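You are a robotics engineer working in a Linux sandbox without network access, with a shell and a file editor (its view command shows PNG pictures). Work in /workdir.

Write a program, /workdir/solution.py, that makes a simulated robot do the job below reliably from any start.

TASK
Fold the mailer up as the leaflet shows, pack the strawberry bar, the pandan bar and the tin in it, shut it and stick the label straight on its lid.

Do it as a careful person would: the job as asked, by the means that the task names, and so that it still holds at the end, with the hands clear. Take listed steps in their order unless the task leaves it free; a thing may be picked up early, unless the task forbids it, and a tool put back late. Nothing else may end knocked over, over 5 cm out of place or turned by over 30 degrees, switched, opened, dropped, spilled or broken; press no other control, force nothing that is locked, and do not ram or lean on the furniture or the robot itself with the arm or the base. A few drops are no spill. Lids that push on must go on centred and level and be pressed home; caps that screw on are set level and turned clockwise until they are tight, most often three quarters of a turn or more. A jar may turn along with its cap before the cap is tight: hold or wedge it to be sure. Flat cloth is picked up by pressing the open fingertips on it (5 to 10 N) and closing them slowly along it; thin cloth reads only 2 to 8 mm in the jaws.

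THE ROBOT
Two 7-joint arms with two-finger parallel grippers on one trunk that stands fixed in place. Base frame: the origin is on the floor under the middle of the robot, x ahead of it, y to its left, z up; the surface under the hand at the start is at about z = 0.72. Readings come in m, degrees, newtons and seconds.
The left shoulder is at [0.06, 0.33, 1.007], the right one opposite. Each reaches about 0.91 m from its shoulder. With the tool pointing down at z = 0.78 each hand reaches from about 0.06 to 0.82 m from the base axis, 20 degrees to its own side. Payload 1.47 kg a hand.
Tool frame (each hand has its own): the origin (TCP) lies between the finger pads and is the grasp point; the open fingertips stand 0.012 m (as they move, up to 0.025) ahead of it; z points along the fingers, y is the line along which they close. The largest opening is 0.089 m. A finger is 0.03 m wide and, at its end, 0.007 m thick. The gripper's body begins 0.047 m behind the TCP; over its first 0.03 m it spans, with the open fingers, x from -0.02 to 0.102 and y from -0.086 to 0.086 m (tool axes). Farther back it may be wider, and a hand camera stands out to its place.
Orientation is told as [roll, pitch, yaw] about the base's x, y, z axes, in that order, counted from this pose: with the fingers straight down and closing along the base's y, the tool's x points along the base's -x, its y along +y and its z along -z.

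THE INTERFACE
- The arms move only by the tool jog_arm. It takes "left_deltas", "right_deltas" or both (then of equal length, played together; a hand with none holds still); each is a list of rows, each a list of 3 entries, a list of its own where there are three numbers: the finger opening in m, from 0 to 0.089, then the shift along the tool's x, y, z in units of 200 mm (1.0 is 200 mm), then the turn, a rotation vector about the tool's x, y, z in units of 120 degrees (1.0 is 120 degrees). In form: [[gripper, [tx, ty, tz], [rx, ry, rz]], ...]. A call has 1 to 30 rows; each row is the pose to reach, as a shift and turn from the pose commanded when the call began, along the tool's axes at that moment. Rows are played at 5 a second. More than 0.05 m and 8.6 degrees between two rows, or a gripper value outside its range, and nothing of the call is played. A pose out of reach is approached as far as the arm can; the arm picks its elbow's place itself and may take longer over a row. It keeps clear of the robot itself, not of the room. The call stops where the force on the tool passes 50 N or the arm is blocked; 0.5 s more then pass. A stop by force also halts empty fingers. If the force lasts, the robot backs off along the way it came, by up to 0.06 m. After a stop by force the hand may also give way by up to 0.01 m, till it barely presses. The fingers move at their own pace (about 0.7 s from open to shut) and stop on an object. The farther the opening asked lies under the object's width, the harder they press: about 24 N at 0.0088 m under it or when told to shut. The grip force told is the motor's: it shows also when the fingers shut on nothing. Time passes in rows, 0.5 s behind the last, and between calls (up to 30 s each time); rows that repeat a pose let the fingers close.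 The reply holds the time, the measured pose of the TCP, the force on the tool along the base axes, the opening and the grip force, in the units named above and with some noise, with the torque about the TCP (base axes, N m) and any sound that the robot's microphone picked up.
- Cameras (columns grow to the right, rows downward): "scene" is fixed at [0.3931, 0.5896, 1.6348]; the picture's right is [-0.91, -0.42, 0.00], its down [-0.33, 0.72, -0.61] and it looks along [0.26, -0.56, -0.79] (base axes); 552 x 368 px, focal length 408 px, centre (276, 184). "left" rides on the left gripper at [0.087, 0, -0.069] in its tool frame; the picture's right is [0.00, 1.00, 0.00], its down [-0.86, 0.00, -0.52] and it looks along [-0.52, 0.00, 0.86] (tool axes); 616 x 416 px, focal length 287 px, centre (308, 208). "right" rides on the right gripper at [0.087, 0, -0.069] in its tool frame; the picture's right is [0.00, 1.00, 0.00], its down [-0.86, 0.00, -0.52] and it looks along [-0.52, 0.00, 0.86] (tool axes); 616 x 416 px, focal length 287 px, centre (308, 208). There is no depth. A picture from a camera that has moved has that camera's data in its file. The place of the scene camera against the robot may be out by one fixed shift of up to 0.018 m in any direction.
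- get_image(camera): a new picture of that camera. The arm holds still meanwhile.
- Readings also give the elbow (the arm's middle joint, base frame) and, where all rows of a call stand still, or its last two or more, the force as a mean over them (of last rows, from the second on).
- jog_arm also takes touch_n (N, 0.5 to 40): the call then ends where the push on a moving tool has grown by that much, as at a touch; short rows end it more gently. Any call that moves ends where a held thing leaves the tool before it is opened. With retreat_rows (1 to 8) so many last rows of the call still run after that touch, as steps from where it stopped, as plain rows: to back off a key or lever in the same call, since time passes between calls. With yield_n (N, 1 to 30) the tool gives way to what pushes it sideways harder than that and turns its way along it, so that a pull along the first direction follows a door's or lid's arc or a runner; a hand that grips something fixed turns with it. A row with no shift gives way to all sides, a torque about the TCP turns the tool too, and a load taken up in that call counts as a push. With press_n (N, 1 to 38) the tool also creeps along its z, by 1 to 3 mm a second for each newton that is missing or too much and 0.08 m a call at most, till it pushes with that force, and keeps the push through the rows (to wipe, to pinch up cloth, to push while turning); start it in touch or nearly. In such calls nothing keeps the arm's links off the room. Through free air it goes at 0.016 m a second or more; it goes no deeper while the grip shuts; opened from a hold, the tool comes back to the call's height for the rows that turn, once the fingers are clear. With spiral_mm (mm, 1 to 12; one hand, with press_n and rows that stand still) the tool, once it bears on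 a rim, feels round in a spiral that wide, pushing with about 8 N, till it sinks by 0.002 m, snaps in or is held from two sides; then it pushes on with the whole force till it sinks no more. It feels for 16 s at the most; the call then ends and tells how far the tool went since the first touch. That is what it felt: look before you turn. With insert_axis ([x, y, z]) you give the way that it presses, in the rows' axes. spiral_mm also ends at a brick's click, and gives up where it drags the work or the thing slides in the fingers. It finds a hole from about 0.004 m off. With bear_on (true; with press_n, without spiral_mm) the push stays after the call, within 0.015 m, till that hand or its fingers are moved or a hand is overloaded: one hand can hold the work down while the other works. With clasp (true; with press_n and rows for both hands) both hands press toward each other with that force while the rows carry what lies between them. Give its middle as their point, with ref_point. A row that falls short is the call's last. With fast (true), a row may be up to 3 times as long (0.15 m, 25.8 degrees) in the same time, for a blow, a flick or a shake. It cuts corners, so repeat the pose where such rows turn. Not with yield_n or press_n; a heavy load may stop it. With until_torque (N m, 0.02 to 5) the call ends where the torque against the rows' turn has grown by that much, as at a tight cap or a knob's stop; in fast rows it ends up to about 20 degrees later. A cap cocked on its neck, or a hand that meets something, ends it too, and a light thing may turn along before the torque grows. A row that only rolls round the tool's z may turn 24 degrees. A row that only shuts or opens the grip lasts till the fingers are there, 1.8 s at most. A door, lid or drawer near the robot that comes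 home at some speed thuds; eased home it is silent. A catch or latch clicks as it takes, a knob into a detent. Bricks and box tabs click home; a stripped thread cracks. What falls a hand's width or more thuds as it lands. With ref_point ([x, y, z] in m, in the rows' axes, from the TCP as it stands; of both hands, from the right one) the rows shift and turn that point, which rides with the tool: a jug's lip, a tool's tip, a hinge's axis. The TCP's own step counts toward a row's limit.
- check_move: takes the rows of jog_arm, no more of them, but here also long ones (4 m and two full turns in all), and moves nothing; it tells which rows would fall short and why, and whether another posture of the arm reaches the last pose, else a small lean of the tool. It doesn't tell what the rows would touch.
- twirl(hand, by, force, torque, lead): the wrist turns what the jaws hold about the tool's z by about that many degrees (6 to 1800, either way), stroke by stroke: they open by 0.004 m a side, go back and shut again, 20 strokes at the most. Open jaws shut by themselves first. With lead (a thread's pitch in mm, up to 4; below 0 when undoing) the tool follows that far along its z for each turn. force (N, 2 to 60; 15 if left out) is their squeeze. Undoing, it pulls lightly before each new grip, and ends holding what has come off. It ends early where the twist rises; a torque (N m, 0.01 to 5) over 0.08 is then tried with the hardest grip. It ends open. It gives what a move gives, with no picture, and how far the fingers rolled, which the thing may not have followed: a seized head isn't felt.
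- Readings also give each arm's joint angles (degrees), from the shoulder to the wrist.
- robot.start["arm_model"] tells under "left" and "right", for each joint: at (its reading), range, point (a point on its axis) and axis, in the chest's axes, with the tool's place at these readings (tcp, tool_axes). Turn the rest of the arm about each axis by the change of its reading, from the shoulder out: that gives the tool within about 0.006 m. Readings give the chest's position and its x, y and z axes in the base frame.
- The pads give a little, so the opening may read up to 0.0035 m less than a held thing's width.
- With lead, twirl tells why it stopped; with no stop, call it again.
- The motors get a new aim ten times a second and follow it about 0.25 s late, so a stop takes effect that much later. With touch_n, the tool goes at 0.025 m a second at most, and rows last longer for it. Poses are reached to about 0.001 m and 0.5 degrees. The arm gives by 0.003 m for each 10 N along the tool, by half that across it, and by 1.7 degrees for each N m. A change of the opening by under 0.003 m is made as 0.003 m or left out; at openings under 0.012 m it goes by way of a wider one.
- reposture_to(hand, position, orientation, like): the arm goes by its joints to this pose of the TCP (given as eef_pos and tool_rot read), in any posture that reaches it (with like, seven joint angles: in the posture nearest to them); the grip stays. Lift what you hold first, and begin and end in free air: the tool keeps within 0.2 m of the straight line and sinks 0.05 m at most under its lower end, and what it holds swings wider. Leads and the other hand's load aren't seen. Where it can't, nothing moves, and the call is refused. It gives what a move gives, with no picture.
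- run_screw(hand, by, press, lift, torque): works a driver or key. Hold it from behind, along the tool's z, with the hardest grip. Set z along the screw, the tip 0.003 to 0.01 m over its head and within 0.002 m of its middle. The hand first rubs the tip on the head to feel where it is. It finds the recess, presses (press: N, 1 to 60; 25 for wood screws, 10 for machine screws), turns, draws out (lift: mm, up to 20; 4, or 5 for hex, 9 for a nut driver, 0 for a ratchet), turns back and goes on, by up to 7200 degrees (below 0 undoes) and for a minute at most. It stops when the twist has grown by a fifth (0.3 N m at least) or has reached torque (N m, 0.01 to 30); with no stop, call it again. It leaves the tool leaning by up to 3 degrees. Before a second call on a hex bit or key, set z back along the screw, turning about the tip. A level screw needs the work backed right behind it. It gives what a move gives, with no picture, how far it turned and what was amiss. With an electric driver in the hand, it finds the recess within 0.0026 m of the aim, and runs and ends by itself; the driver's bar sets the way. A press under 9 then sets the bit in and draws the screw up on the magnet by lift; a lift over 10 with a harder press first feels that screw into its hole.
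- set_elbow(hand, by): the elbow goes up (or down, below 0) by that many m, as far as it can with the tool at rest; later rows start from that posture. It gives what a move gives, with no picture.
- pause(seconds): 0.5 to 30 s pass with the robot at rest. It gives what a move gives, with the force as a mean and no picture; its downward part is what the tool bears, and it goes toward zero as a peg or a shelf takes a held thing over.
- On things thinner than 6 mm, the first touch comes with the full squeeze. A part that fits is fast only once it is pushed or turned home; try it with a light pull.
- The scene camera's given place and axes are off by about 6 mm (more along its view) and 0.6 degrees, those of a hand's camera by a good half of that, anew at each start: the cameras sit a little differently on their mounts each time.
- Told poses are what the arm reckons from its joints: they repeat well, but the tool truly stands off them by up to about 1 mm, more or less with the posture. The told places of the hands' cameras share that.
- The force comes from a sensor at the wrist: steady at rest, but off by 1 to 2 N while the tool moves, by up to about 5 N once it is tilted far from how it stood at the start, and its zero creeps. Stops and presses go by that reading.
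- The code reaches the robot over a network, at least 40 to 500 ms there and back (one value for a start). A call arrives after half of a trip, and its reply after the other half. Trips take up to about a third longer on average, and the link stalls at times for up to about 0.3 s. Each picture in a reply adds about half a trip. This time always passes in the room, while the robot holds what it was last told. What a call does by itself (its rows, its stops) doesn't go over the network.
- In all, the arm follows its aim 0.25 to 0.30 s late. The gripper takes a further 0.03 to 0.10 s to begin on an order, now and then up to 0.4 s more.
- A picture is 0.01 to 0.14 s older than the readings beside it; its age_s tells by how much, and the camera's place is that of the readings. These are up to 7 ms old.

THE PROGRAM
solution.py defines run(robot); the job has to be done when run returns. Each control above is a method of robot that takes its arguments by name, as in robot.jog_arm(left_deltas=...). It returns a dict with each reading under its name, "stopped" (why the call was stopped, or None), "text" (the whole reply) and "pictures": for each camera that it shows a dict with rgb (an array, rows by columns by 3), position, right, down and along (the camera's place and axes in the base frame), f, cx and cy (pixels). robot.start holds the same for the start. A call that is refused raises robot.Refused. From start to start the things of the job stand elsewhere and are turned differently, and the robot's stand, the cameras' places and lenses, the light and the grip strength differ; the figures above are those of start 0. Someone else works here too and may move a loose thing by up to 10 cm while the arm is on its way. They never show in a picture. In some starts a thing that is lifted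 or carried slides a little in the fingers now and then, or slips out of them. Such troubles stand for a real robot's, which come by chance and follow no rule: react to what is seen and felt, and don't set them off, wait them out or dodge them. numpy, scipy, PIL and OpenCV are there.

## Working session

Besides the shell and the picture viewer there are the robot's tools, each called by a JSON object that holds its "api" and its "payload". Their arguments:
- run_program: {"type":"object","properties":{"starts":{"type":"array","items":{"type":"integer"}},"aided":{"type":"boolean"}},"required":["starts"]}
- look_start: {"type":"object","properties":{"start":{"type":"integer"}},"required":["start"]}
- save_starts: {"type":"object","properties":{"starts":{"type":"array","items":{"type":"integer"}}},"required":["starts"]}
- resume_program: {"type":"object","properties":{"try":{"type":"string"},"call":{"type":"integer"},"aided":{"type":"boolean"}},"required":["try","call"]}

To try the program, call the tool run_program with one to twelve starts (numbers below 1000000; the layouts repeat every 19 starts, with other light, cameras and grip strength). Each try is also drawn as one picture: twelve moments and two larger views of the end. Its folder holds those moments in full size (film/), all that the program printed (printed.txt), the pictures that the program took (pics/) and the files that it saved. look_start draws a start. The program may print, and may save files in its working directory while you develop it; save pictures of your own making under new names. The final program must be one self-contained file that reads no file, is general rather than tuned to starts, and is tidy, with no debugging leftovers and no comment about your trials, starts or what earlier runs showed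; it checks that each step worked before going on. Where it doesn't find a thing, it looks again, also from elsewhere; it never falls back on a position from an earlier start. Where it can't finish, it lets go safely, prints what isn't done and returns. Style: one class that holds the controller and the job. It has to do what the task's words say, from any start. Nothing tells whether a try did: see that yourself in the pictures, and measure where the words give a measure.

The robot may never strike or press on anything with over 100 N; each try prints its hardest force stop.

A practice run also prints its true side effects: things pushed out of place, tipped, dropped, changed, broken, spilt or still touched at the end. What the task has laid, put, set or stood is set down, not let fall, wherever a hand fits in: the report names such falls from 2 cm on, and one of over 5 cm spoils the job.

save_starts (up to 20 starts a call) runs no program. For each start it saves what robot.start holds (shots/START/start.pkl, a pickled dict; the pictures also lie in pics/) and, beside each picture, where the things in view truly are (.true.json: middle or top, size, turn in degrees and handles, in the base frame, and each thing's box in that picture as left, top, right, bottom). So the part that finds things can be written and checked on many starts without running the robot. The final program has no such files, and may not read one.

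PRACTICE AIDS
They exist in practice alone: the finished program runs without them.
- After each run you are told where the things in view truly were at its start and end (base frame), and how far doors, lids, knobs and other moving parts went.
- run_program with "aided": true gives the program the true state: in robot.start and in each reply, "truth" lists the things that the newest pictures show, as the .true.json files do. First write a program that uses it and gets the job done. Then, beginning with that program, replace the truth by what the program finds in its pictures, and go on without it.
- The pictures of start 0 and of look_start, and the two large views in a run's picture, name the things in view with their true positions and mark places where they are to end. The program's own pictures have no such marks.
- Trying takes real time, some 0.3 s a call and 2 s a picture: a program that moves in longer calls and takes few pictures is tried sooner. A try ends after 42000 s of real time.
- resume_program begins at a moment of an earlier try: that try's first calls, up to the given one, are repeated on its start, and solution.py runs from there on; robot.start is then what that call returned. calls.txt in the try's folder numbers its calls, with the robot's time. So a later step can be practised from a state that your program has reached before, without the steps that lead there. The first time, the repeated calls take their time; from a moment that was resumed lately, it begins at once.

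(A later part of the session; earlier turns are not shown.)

View /workdir/v/scene0.png

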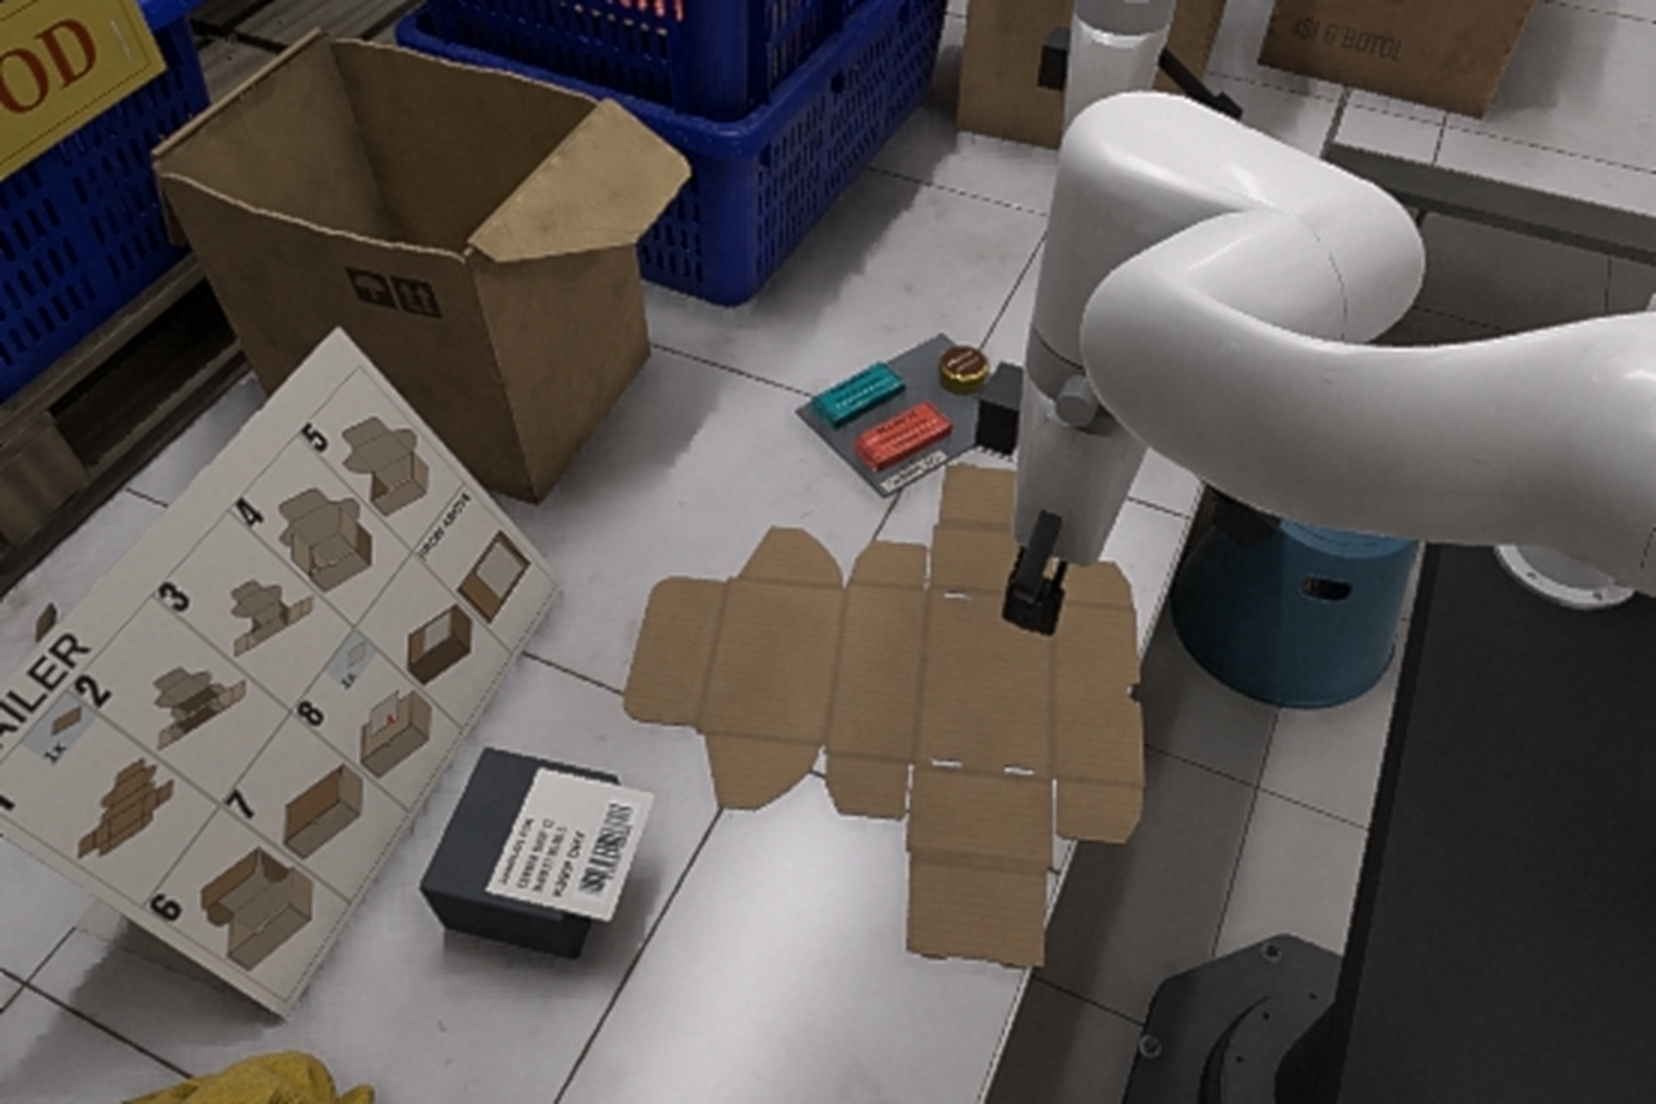

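View /workdir/v/left0.png

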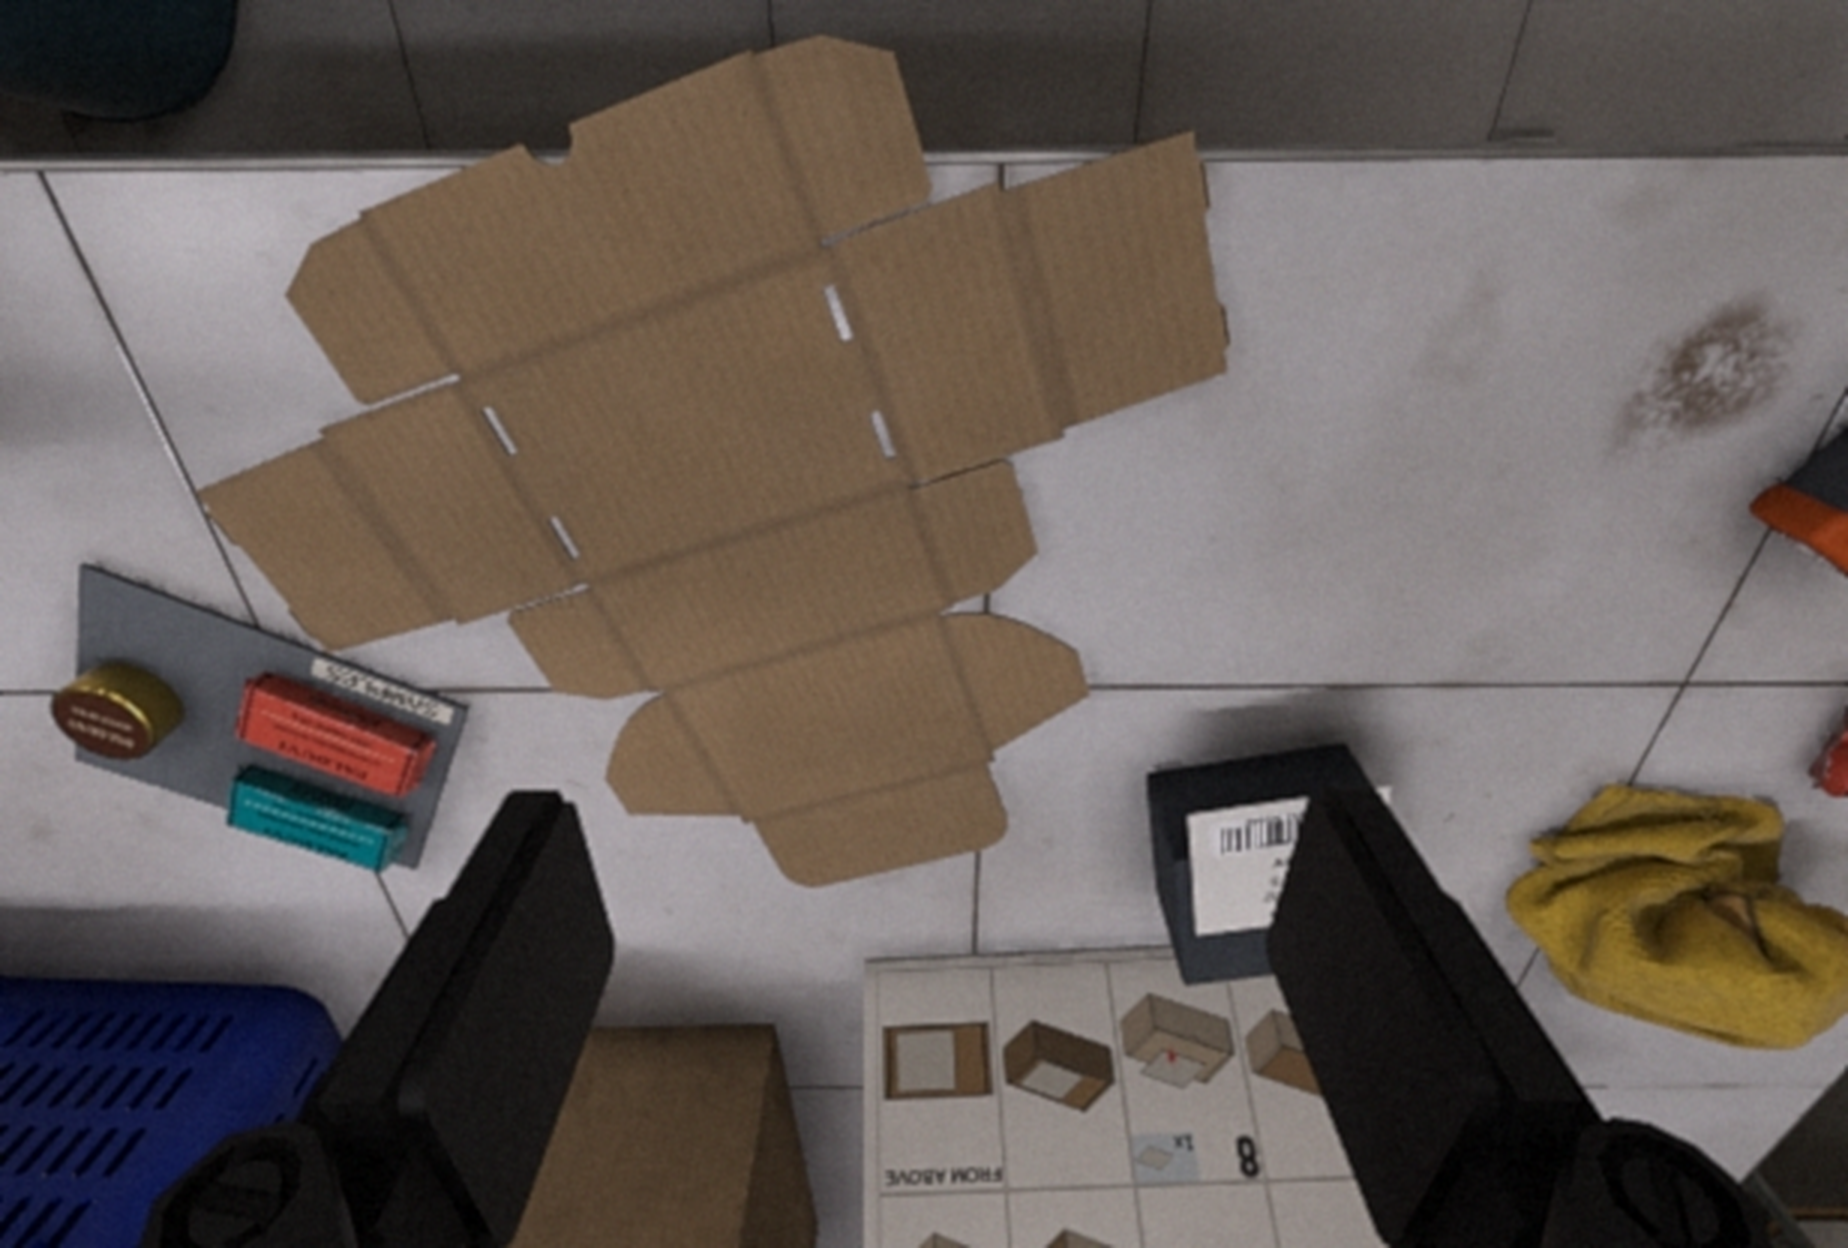

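View /workdir/v/m0.png

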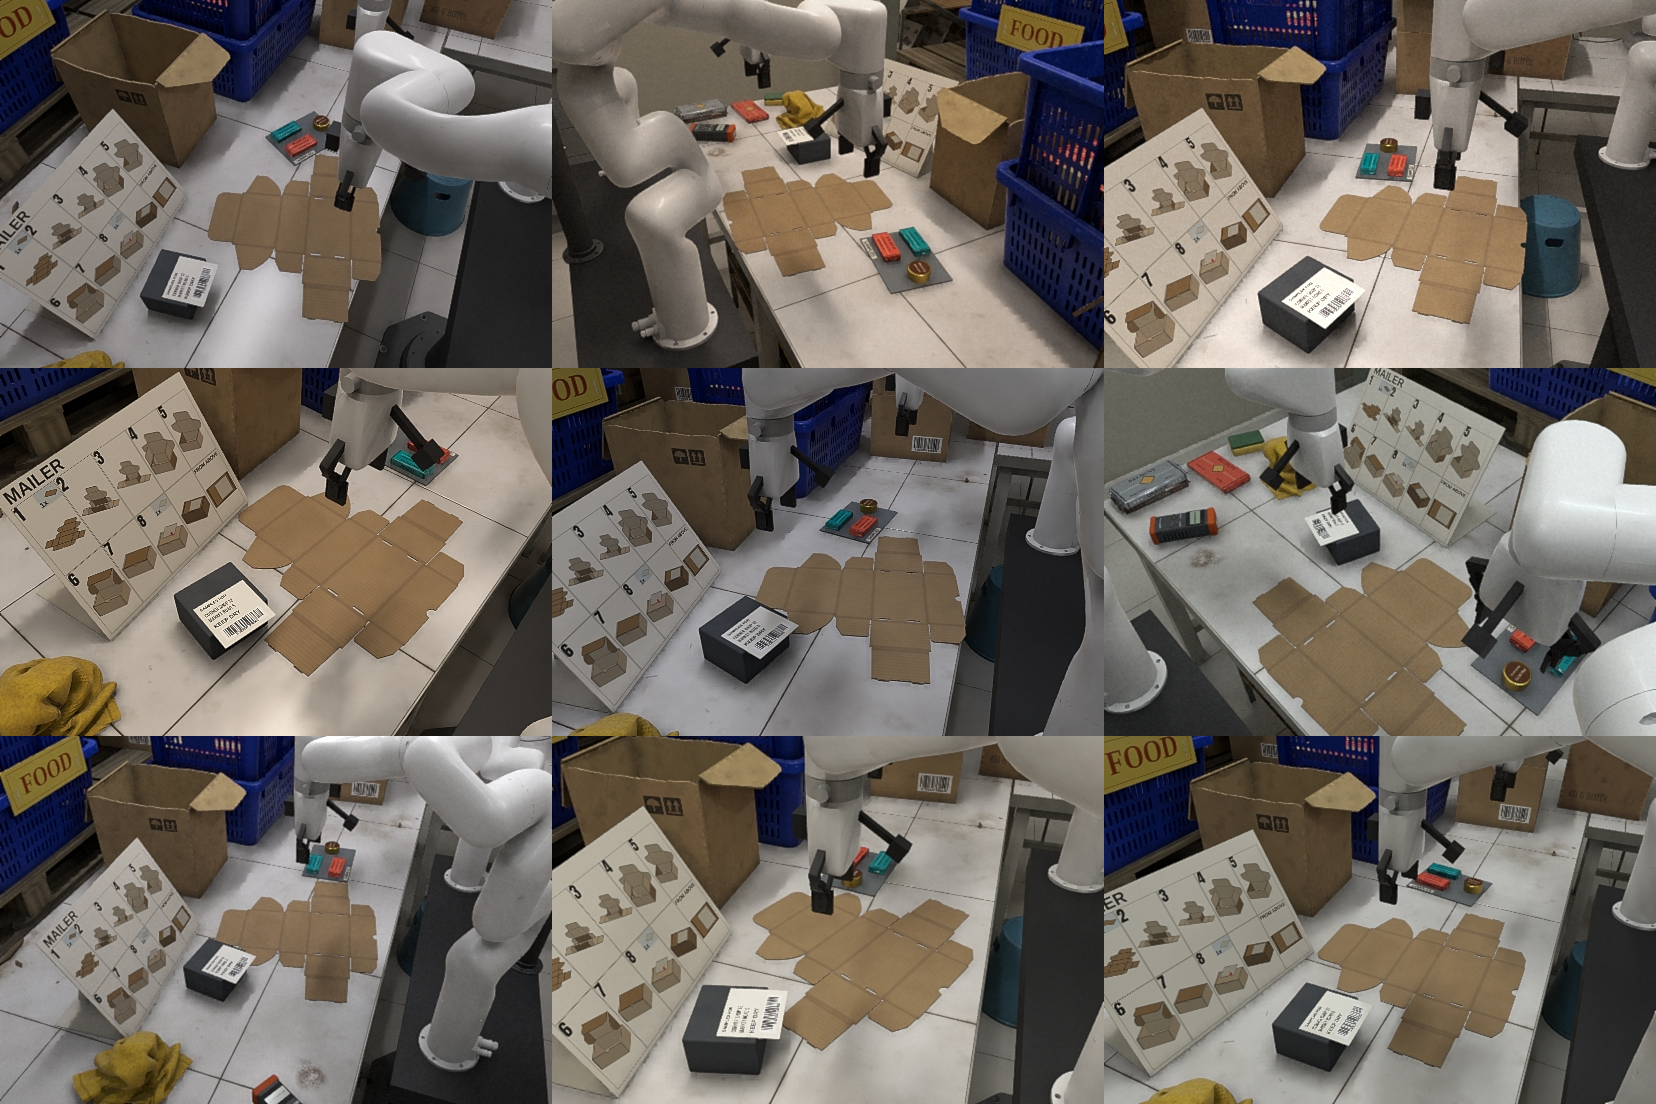

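```bash
cd /workdir; cat > tools_list.py <<'E'
import json,pickle,numpy as np
names=set()
for i in range(19):
    T={}
    for c in ['scene','left','right']:
        for t in json.load(open(f'shots/{i}/pics/000_{c}.true.json'))['things']:
            T[t['name']]=t; names.add(t['name'])
    s=pickle.load(open(f'shots/{i}/start.pkl','rb'))
    print(i,'L',s['left_eef_pos'],s['left_tool_rot'],'R',s['right_eef_pos'],s['right_tool_rot'],'chest',s['chest position'], 'sh',s['arm_model']['left']['point'][0])
    print('   cam',s['pictures']['scene']['position'],s['pictures']['scene']['f'],s['pictures']['left']['f'],s['pictures']['right']['f'],s['pictures']['left']['rgb'].shape)
    for n in ['mailer','strawberry bar','pandan bar','tin','label','sample board']:
        if n in T: print('   ',n,T[n]['centre'],T[n]['size'],T[n]['yaw'])
print(names)
E
python3 tools_list.py
```

```text
0 L [0.4469, 0.1203, 1.0556] [0.0, -0.1, 0.0] R [0.5572, -0.3389, 0.9948] [-0.4, -0.2, 0.0] chest [0.0002, -0.0001, 1.007] sh [0.06, 0.33, 0.0]
   cam [0.3931 0.5896 1.6348] 408.0 287.2 287.2 (416, 616, 3)
    mailer [0.498, 0.005, 0.721] [0.186, 0.113, 0.003] -72.0
    strawberry bar [0.67, -0.221, 0.735] [0.099, 0.042, 0.018] -121.0
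    pandan bar [0.735, -0.257, 0.735] [0.099, 0.042, 0.018] -118.0
    tin [0.65, -0.333, 0.738] [0.052, 0.052, 0.025] -119.0
    label [0.713, 0.31, 0.795] [0.1, 0.092, 0.0] -79.0
    sample board [0.678, -0.271, 0.723] [0.2, 0.15, 0.006] -119.0
1 L [0.382, 0.087, 1.0613] [0.0, 0.0, 0.0] R [0.4205, -0.36, 1.0384] [0.0, 0.0, 0.0] chest [0.0002, -0.0001, 1.0069] sh [0.06, 0.33, 0.0]
   cam [-0.0058 -1.0819  1.5038] 505.5 287.2 287.2 (416, 616, 3)
    mailer [0.372, -0.025, 0.721] [0.186, 0.113, 0.003] -97.0
    strawberry bar [0.545, -0.291, 0.735] [0.099, 0.042, 0.018] -102.0
    pandan bar [0.618, -0.303, 0.735] [0.099, 0.042, 0.018] -99.0
    tin [0.561, -0.403, 0.738] [0.052, 0.052, 0.025] -100.0
    label [0.544, 0.245, 0.795] [0.1, 0.092, 0.0] -93.0
    sample board [0.568, -0.335, 0.723] [0.2, 0.15, 0.006] -100.0
2 L [0.4824, 0.2709, 0.9838] [0.0, 0.0, 0.0] R [0.4267, -0.1796, 1.0327] [0.0, 0.0, 0.0] chest [-0.0002, -0.0001, 1.0072] sh [0.06, 0.33, 0.0]
   cam [0.4182 0.9467 1.3582] 475.1 287.2 287.2 (416, 616, 3)
    mailer [0.453, 0.088, 0.721] [0.186, 0.113, 0.003] -94.0
    strawberry bar [0.649, -0.159, 0.735] [0.099, 0.042, 0.018] -86.0
    pandan bar [0.722, -0.151, 0.735] [0.099, 0.042, 0.018] -83.0
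    tin [0.696, -0.263, 0.738] [0.052, 0.052, 0.025] -84.0
    label [0.652, 0.405, 0.795] [0.1, 0.092, 0.0] -113.0
3 L [0.4422, 0.137, 1.0188] [0.0, 0.0, 0.0] R [0.3838, -0.2581, 1.0664] [0.0, -0.1, -0.1] chest [-0.0, -0.0, 1.007] sh [0.06, 0.33, 0.0]
   cam [0.1709 0.6279 1.4905] 505.5 287.2 287.2 (416, 616, 3)
    mailer [0.424, 0.041, 0.721] [0.186, 0.113, 0.003] -94.0
    strawberry bar [0.528, -0.361, 0.735] [0.099, 0.042, 0.018] -4.0
    pandan bar [0.531, -0.287, 0.735] [0.099, 0.042, 0.018] -1.0
    tin [0.637, -0.331, 0.738] [0.052, 0.052, 0.025] -2.0
    label [0.532, 0.311, 0.795] [0.1, 0.092, 0.0] -101.0
4 L [0.5876, 0.1309, 0.9591] [0.0, 0.0, 0.0] R [0.4535, -0.3333, 0.9989] [0.0, 0.0, 0.0] chest [0.0, 0.0, 1.007] sh [0.06, 0.33, 0.0]
   cam [0.2542 0.7929 1.3487] 461.9 287.2 287.2 (416, 616, 3)
    mailer [0.377, -0.013, 0.721] [0.186, 0.113, 0.003] -76.0
    strawberry bar [0.533, -0.263, 0.735] [0.099, 0.042, 0.018] -100.0
    pandan bar [0.606, -0.274, 0.735] [0.099, 0.042, 0.018] -97.0
    tin [0.552, -0.375, 0.738] [0.052, 0.052, 0.025] -98.0
    label [0.566, 0.267, 0.795] [0.1, 0.092, 0.0] -106.0
    sample board [0.557, -0.307, 0.723] [0.2, 0.15, 0.006] -98.0
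5 L [0.4712, 0.2519, 0.9978] [0.0, 0.0, 0.0] R [0.4233, -0.1871, 1.0621] [0.0, -0.1, -0.1] chest [0.0, -0.0002, 1.0069] sh [0.06, 0.33, 0.0]
   cam [ 0.05   -0.3311  1.58  ] 505.5 287.2 287.2 (416, 616, 3)
    mailer [0.388, 0.1, 0.721] [0.186, 0.113, 0.003] -88.0
    strawberry bar [0.686, -0.116, 0.735] [0.099, 0.042, 0.018] 180.0
    pandan bar [0.688, -0.19, 0.735] [0.099, 0.042, 0.018] -177.0
    tin [0.579, -0.154, 0.738] [0.052, 0.052, 0.025] -178.0
    label [0.562, 0.351, 0.795] [0.1, 0.092, 0.0] -107.0
6 L [0.4518, 0.1003, 1.0297] [0.0, 0.0, 0.0] R [0.4681, -0.27, 1.0199] [0.0, 0.0, -0.1] chest [0.0, -0.0, 1.0072] sh [0.06, 0.33, 0.0]
   cam [0.1872 1.0732 1.6576] 505.5 287.2 287.2 (416, 616, 3)
    mailer [0.401, 0.029, 0.721] [0.186, 0.113, 0.003] -77.0
    strawberry bar [0.456, -0.284, 0.735] [0.099, 0.042, 0.018] -88.0
    pandan bar [0.53, -0.279, 0.735] [0.099, 0.042, 0.018] -85.0
    tin [0.499, -0.39, 0.738] [0.052, 0.052, 0.025] -86.0
    label [0.583, 0.296, 0.795] [0.1, 0.092, 0.0] -97.0
    sample board [0.489, -0.322, 0.723] [0.2, 0.15, 0.006] -86.0
7 L [0.4779, 0.238, 0.9615] [0.0, 0.1, 0.0] R [0.5299, -0.2386, 0.9902] [0.0, -0.1, -0.1] chest [0.0, -0.0001, 1.0071] sh [0.06, 0.33, 0.0]
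   cam [0.2773 0.8377 1.3612] 505.5 287.2 287.2 (416, 616, 3)
    mailer [0.419, 0.091, 0.721] [0.186, 0.113, 0.003] -111.0
    strawberry bar [0.591, -0.273, 0.735] [0.099, 0.042, 0.018] 83.0
    pandan bar [0.517, -0.266, 0.735] [0.099, 0.042, 0.018] 86.0
    tin [0.566, -0.162, 0.738] [0.052, 0.052, 0.025] 85.0
    label [0.564, 0.363, 0.795] [0.1, 0.092, 0.0] -74.0
    sample board [0.565, -0.231, 0.723] [0.2, 0.15, 0.006] 85.0
8 L [0.5138, 0.1608, 0.9737] [-0.1, 0.0, 0.1] R [0.4202, -0.1943, 1.0546] [0.0, 0.0, -0.1] chest [0.0001, 0.0002, 1.0071] sh [0.06, 0.33, 0.0]
   cam [0.2354 0.8487 1.3936] 475.2 287.2 287.2 (416, 616, 3)
    mailer [0.415, 0.062, 0.721] [0.186, 0.113, 0.003] -90.0
    strawberry bar [0.591, -0.286, 0.735] [0.099, 0.042, 0.018] 170.0
    pandan bar [0.58, -0.359, 0.735] [0.099, 0.042, 0.018] 173.0
    tin [0.479, -0.305, 0.738] [0.052, 0.052, 0.025] 172.0
    label [0.549, 0.342, 0.795] [0.1, 0.092, 0.0] -88.0
9 L [0.4848, 0.2245, 0.9932] [0.0, -0.1, 0.0] R [0.4028, -0.2275, 1.0355] [0.0, 0.0, 0.0] chest [-0.0001, -0.0002, 1.0069] sh [0.06, 0.33, 0.0]
   cam [0.2765 0.9896 1.804 ] 505.5 287.2 287.2 (416, 616, 3)
    mailer [0.451, 0.027, 0.721] [0.186, 0.113, 0.003] -72.0
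    strawberry bar [0.627, -0.183, 0.735] [0.099, 0.042, 0.018] -86.0
    pandan bar [0.701, -0.176, 0.735] [0.099, 0.042, 0.018] -83.0
    tin [0.673, -0.287, 0.738] [0.052, 0.052, 0.025] -84.0
    label [0.662, 0.394, 0.795] [0.1, 0.092, 0.0] -97.0
10 L [0.4773, 0.2206, 0.9907] [-0.1, -0.1, 0.0] R [0.4322, -0.1659, 1.056] [0.0, -0.1, -0.1] chest [0.0, -0.0001, 1.007] sh [0.06, 0.33, 0.0]
   cam [0.3518 0.8228 1.4193] 427.8 287.2 287.2 (416, 616, 3)
    mailer [0.504, 0.124, 0.721] [0.186, 0.113, 0.003] -88.0
    strawberry bar [0.639, -0.143, 0.735] [0.099, 0.042, 0.018] -104.0
    pandan bar [0.711, -0.158, 0.735] [0.099, 0.042, 0.018] -101.0
    tin [0.652, -0.256, 0.738] [0.052, 0.052, 0.025] -102.0
    label [0.674, 0.364, 0.795] [0.1, 0.092, 0.0] -68.0
11 L [0.4515, 0.2055, 0.9717] [0.0, 0.0, 0.0] R [0.5807, -0.2752, 0.9874] [0.1, 0.1, -0.2] chest [0.0001, 0.0001, 1.0074] sh [0.06, 0.33, 0.0]
   cam [0.4507 0.8479 1.5197] 435.2 287.2 287.2 (416, 616, 3)
    mailer [0.407, 0.073, 0.721] [0.186, 0.113, 0.003] -91.0
    strawberry bar [0.522, -0.193, 0.735] [0.099, 0.042, 0.018] -82.0
    pandan bar [0.595, -0.18, 0.735] [0.099, 0.042, 0.018] -79.0
    tin [0.576, -0.293, 0.738] [0.052, 0.052, 0.025] -80.0
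    label [0.591, 0.378, 0.795] [0.1, 0.092, 0.0] -83.0
    sample board [0.559, -0.227, 0.723] [0.2, 0.15, 0.006] -80.0
12 L [0.438, 0.1486, 1.0562] [0.0, 0.0, 0.0] R [0.4281, -0.1755, 1.0124] [0.0, 0.0, 0.0] chest [0.0, 0.0, 1.0069] sh [0.06, 0.33, 0.0]
   cam [-0.1877 -0.6884  2.2557] 505.5 287.2 287.2 (416, 616, 3)
    mailer [0.405, 0.082, 0.721] [0.186, 0.113, 0.003] -79.0
    strawberry bar [0.577, -0.155, 0.735] [0.099, 0.042, 0.018] -104.0
    pandan bar [0.649, -0.171, 0.735] [0.099, 0.042, 0.018] -101.0
    tin [0.589, -0.268, 0.738] [0.052, 0.052, 0.025] -102.0
    label [0.637, 0.365, 0.795] [0.1, 0.092, 0.0] -66.0
    sample board [0.598, -0.201, 0.723] [0.2, 0.15, 0.006] -102.0
13 L [0.3974, 0.2357, 1.0658] [0.2, 0.1, -0.2] R [0.495, -0.0752, 1.0033] [0.0, 0.0, 0.0] chest [0.0, 0.0001, 1.0072] sh [0.06, 0.33, 0.0]
   cam [0.0554 0.7981 1.529 ] 505.5 287.2 287.2 (416, 616, 3)
    mailer [0.346, 0.15, 0.721] [0.186, 0.113, 0.003] -83.0
    strawberry bar [0.537, -0.072, 0.735] [0.099, 0.042, 0.018] -93.0
    pandan bar [0.611, -0.073, 0.735] [0.099, 0.042, 0.018] -90.0
    tin [0.57, -0.181, 0.738] [0.052, 0.052, 0.025] -91.0
    label [0.537, 0.44, 0.795] [0.1, 0.092, 0.0] -77.0
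    sample board [0.566, -0.113, 0.723] [0.2, 0.15, 0.006] -91.0
14 L [0.573, 0.2493, 0.9964] [0.1, 0.0, -0.1] R [0.4656, -0.6484, 1.0169] [0.1, 0.0, 0.0] chest [-0.0001, -0.0002, 1.0069] sh [0.06, 0.33, 0.0]
   cam [ 0.0212 -0.5997  1.693 ] 436.4 287.2 287.2 (416, 616, 3)
    mailer [0.524, 0.162, 0.721] [0.186, 0.113, 0.003] -120.0
    strawberry bar [0.676, -0.134, 0.735] [0.099, 0.042, 0.018] -85.0
    pandan bar [0.749, -0.125, 0.735] [0.099, 0.042, 0.018] -82.0
    tin [0.724, -0.237, 0.738] [0.052, 0.052, 0.025] -83.0
    label [0.733, 0.386, 0.795] [0.1, 0.092, 0.0] -89.0
15 L [0.4577, 0.0681, 0.9996] [0.0, 0.0, 0.0] R [0.4082, -0.2173, 1.0492] [0.1, -0.1, 0.0] chest [0.0001, 0.0001, 1.007] sh [0.06, 0.33, 0.0]
   cam [0.1361 1.046  1.6564] 505.5 287.2 287.2 (416, 616, 3)
    mailer [0.376, 0.03, 0.721] [0.186, 0.113, 0.003] -63.0
    strawberry bar [0.534, -0.39, 0.735] [0.099, 0.042, 0.018] 44.0
    pandan bar [0.48, -0.339, 0.735] [0.099, 0.042, 0.018] 47.0
    tin [0.583, -0.287, 0.738] [0.052, 0.052, 0.025] 46.0
    label [0.536, 0.333, 0.795] [0.1, 0.092, 0.0] -72.0
16 L [0.6244, 0.2296, 0.964] [-0.1, 0.1, 0.0] R [0.3333, -0.6228, 1.0382] [0.0, 0.1, 0.0] chest [-0.0, 0.0, 1.007] sh [0.06, 0.33, 0.0]
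   cam [ 0.2871 -0.7532  1.632 ] 505.5 287.2 287.2 (416, 616, 3)
    mailer [0.56, 0.016, 0.721] [0.186, 0.113, 0.003] -87.0
    strawberry bar [0.701, -0.198, 0.735] [0.099, 0.042, 0.018] -91.0
    pandan bar [0.775, -0.197, 0.735] [0.099, 0.042, 0.018] -88.0
    tin [0.737, -0.306, 0.738] [0.052, 0.052, 0.025] -89.0
    label [0.691, 0.333, 0.795] [0.1, 0.092, 0.0] -120.0
17 L [0.4463, 0.1233, 1.0567] [0.0, 0.0, 0.0] R [0.499, -0.3832, 0.9844] [-0.1, 0.0, 0.0] chest [0.0, -0.0, 1.007] sh [0.06, 0.33, 0.0]
   cam [ 0.0498 -0.4626  1.6135] 502.7 287.2 287.2 (416, 616, 3)
    mailer [0.467, 0.007, 0.721] [0.186, 0.113, 0.003] -112.0
    strawberry bar [0.608, -0.31, 0.735] [0.099, 0.042, 0.018] -74.0
    pandan bar [0.678, -0.287, 0.735] [0.099, 0.042, 0.018] -71.0
    tin [0.675, -0.402, 0.738] [0.052, 0.052, 0.025] -72.0
    label [0.639, 0.349, 0.795] [0.1, 0.092, 0.0] -93.0
    sample board [0.649, -0.339, 0.723] [0.2, 0.15, 0.006] -72.0
18 L [0.4942, 0.1325, 0.963] [0.0, 0.0, -0.1] R [0.5062, -0.2473, 0.9813] [0.0, -0.1, 0.0] chest [-0.0001, -0.0, 1.007] sh [0.06, 0.33, 0.0]
   cam [0.1793 0.8    2.004 ] 505.5 287.2 287.2 (416, 616, 3)
    mailer [0.39, 0.007, 0.721] [0.186, 0.113, 0.003] -82.0
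    strawberry bar [0.601, -0.331, 0.735] [0.099, 0.042, 0.018] 81.0
    pandan bar [0.528, -0.323, 0.735] [0.099, 0.042, 0.018] 84.0
    tin [0.579, -0.22, 0.738] [0.052, 0.052, 0.025] 83.0
    label [0.628, 0.374, 0.795] [0.1, 0.092, 0.0] -105.0
    sample board [0.576, -0.288, 0.723] [0.2, 0.15, 0.006] 83.0
{'mailer right back ear', 'mailer right inner wall', 'pandan wafer multipack', 'mailer tuck flap', 'mailer back wall', 'tin', 'mailer right wall top', 'mailer inside', 'mailer front wall', 'mailer lid', 'mailer left wall top', 'mailer left outer wall', 'mailer right outer wall', 'mailer', 'mailer left back ear', 'label', 'sample board', 'mailer left inner wall', 'pandan bar', 'mailer right front ear', 'label feeder', 'strawberry bar', 'near empty carton flap', 'mailer left front ear', 'mailer left lid wing', 'mailer right lid wing'}
```

View /workdir/v/m9.png

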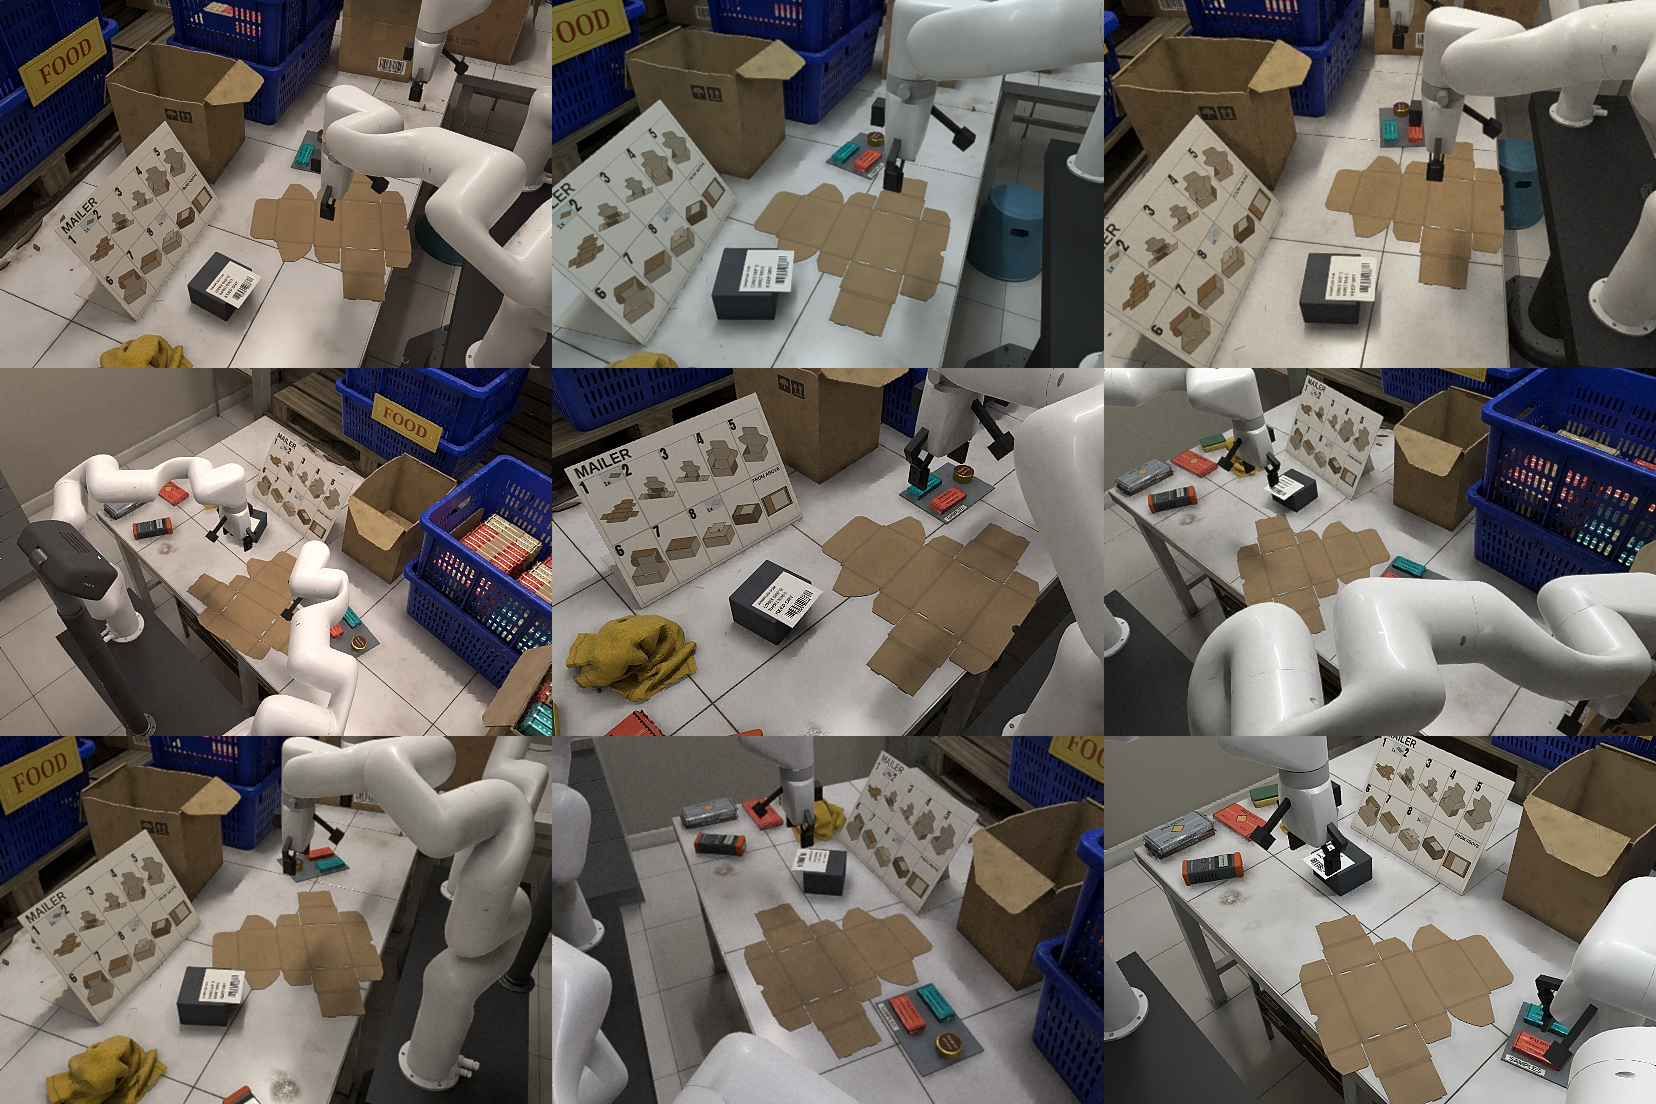

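```bash
cd /workdir; cat > tools_geo.py <<'E'
import json,pickle,numpy as np,collections
D=collections.defaultdict(lambda: collections.defaultdict(list))
for i in range(19):
    T={}
    for c in ['scene','left','right']:
        for t in json.load(open(f'shots/{i}/pics/000_{c}.true.json'))['things']:
            T[t['name']]=t
    m=T['mailer']; c=np.array(m['centre'])
    if 'mailer left inner wall' in T and 'mailer right inner wall' in T:
        d=np.array(T['mailer left inner wall']['handles'][0])-np.array(T['mailer right inner wall']['handles'][0])
        a=np.arctan2(d[1],d[0])-np.pi/2
    else: continue
    R=np.array([[np.cos(a),-np.sin(a),0],[np.sin(a),np.cos(a),0],[0,0,1]])
    for n,t in T.items():
        if n.startswith('mailer'):
            for k in ['centre','pivot','top']:
                if k in t: D[n][k].append(R.T@(np.array(t[k])-c))
            if 'handles' in t:
                for j,h in enumerate(t['handles']): D[n][f'h{j}'].append(R.T@(np.array(h)-c))
            if 'axis' in t: D[n]['axis'].append(R.T@np.array(t['axis'])/1000)
            if 'shut_open' in t: D[n]['so'].append(np.array(t['shut_open'])/1000)
        elif n in('label feeder','near empty carton flap','pandan wafer multipack'): print(i,t)
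for n in sorted(D):
    print(n,len(D[n].get('centre',[])),{k:np.round(np.mean(v,0)*1000,1).tolist() for k,v in D[n].items()})
E
python3 tools_geo.py
```

```text
2 {'name': 'label feeder', 'centre': [0.686, 0.39, 0.757], 'size': [0.12, 0.118, 0.075], 'yaw': -113.0, 'tilt': 0, 'foot_top_z': [0.72, 0.795], 'box': [582, 247, 616, 306]}
3 {'name': 'label feeder', 'centre': [0.568, 0.303, 0.757], 'size': [0.12, 0.118, 0.075], 'yaw': -101.0, 'tilt': 0, 'foot_top_z': [0.72, 0.795], 'box': [586, 203, 616, 260]}
5 {'name': 'label feeder', 'centre': [0.597, 0.34, 0.757], 'size': [0.12, 0.118, 0.075], 'yaw': -107.0, 'tilt': 0, 'foot_top_z': [0.72, 0.795], 'box': [572, 187, 616, 264]}
mailer 9 {'centre': [0.0, 0.0, 0.0]}
mailer back wall 7 {'centre': [94.3, 0.1, 0.0], 'pivot': [56.4, -0.1, 0.0], 'axis': [0.0, -1.0, 0.0], 'so': [90.0, 0.0]}
mailer front wall 4 {'centre': [-93.7, 0.1, 0.0], 'pivot': [-56.4, 0.1, 0.0], 'axis': [-0.0, 1.0, 0.0], 'so': [90.0, 0.0]}
mailer inside 0 {'top': [4.0, 0.3, 2.0]}
mailer left back ear 8 {'centre': [92.4, 115.4, 0.0], 'pivot': [94.7, 90.2, 0.0], 'h0': [88.7, 134.5, 0.0], 'axis': [1.0, 0.0, 0.0], 'so': [90.0, 0.0]}
mailer left front ear 8 {'centre': [-92.4, 115.5, 0.0], 'pivot': [-94.7, 89.9, 0.0], 'h0': [-88.7, 134.6, 0.0], 'axis': [1.0, 0.0, 0.0], 'so': [90.0, 0.0]}
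mailer left inner wall 9 {'centre': [0.2, 212.3, 0.0], 'pivot': [-0.0, 175.3, 0.0], 'h0': [0.0, 241.6, 0.0], 'axis': [1.0, 0.0, 0.0], 'so': [90.0, 0.0]}
mailer left lid wing 6 {'centre': [185.5, 110.1, 0.0], 'pivot': [184.7, 82.2, 0.0], 'h0': [196.0, 140.1, 0.0], 'axis': [1.0, -0.0, 0.0], 'so': [90.0, 0.0]}
mailer left outer wall 9 {'centre': [-0.2, 131.2, 0.0], 'pivot': [-0.0, 93.6, 0.0], 'axis': [1.0, 0.0, 0.0], 'so': [90.0, 0.0]}
mailer left wall top 9 {'centre': [-0.0, 172.1, 0.0], 'pivot': [0.1, 168.5, 0.0], 'axis': [1.0, 0.0, 0.0], 'so': [90.0, 0.0]}
mailer lid 3 {'centre': [186.7, 0.0, 0.0], 'pivot': [131.7, 0.1, 0.0], 'axis': [0.0, -1.0, 0.0], 'so': [90.0, 0.0]}
mailer right back ear 1 {'centre': [92.9, -114.4, 0.0], 'pivot': [94.8, -89.9, 0.0], 'h0': [89.1, -134.3, 0.0], 'axis': [-1.0, 0.0, 0.0], 'so': [90.0, 0.0]}
mailer right front ear 3 {'centre': [-92.4, -115.1, 0.0], 'pivot': [-94.9, -89.5, 0.0], 'h0': [-89.2, -134.2, 0.0], 'axis': [-1.0, -0.0, 0.0], 'so': [90.0, 0.0]}
mailer right inner wall 9 {'centre': [0.0, -211.9, 0.0], 'pivot': [-0.2, -175.1, 0.0], 'h0': [0.0, -241.2, 0.0], 'axis': [-1.0, -0.0, 0.0], 'so': [90.0, 0.0]}
mailer right lid wing 1 {'centre': [185.7, -109.1, 0.0], 'pivot': [185.2, -81.3, 0.0], 'h0': [195.9, -139.5, 0.0], 'axis': [-1.0, 0.0, 0.0], 'so': [90.0, 0.0]}
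mailer right outer wall 1 {'centre': [0.0, -130.3, 0.0], 'pivot': [-0.4, -92.3, 0.0], 'axis': [-1.0, -0.0, 0.0], 'so': [90.0, 0.0]}
mailer right wall top 5 {'centre': [0.1, -171.3, 0.0], 'pivot': [-0.0, -168.3, 0.0], 'axis': [-1.0, -0.0, 0.0], 'so': [90.0, 0.0]}
```

```bash
cd /workdir; cat > lib0.py <<'E'
import numpy as np
from scipy.spatial.transform import Rotation as Rot
R0=np.diag([-1.,1.,-1.])
def rpy(r,p,y): return Rot.from_euler('xyz',[r,p,y],degrees=True).as_matrix()@R0
class Ctl:
    def __init__(s,robot):
        s.r=robot; s.last=robot.start
        s.p={h:np.array(robot.start[h+'_eef_pos']) for h in('left','right')}
        s.R={h:rpy(*robot.start[h+'_tool_rot']) for h in('left','right')}
        s.g={h:min(0.089,robot.start[h+'_grip_width']) for h in('left','right')}
    def go(s,h,p=None,R=None,g=None,step=0.04,ang=8,**kw):
        p=s.p[h] if p is None else np.array(p,float); R=s.R[h] if R is None else R; g=s.g[h] if g is None else g
        d=s.R[h].T@(p-s.p[h]); w=Rot.from_matrix(s.R[h].T@R).as_rotvec(degrees=True)
        n=int(max(1,np.ceil(np.linalg.norm(d)/step),np.ceil(np.linalg.norm(w)/ang)))
        rows=[[g,(d*k/n/0.2).tolist(),(w*k/n/120).tolist()] for k in range(1,n+1)]
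        o=s.r.jog_arm(**{h+'_deltas':rows},**kw); s.last=o
        s.p[h]=np.array(o[h+'_eef_pos']); s.R[h]=rpy(*o[h+'_tool_rot']); s.g[h]=g
        return o
E
cat > solution.py <<'E'
import sys; sys.path.insert(0,'/workdir')
E
cat lib0.py > solution.py; cat >> solution.py <<'E'
def run(robot):
    c=Ctl(robot)
    print(robot.start['truth'] if 'truth' in robot.start else None)
    o=c.go('left',[0.72,0.25,0.98],rpy(0,-35,0)); print(o['text']); print(o.keys(), o['pictures'].keys())
    o=robot.get_image(camera='left'); print(o['text'])
    o=c.go('left',[0.80,0.25,0.93],rpy(0,-35,0)); print(o['text'])
    o=robot.get_image(camera='left')
    o=c.go('left',[0.60,0.31,0.88],rpy(0,0,0)); print(o['text'])
    o=robot.get_image(camera='left')
    o=c.go('left',[0.55,0.31,0.80],rpy(0,-50,0)); print(o['text'])
    o=robot.get_image(camera='left')
    o=c.go('left',[0.5,0.05,1.0],rpy(0,20,0)); print(o['text'])
    o=robot.get_image(camera='left')
    o=robot.get_image(camera='scene')
E
```

```text
(no output)
```

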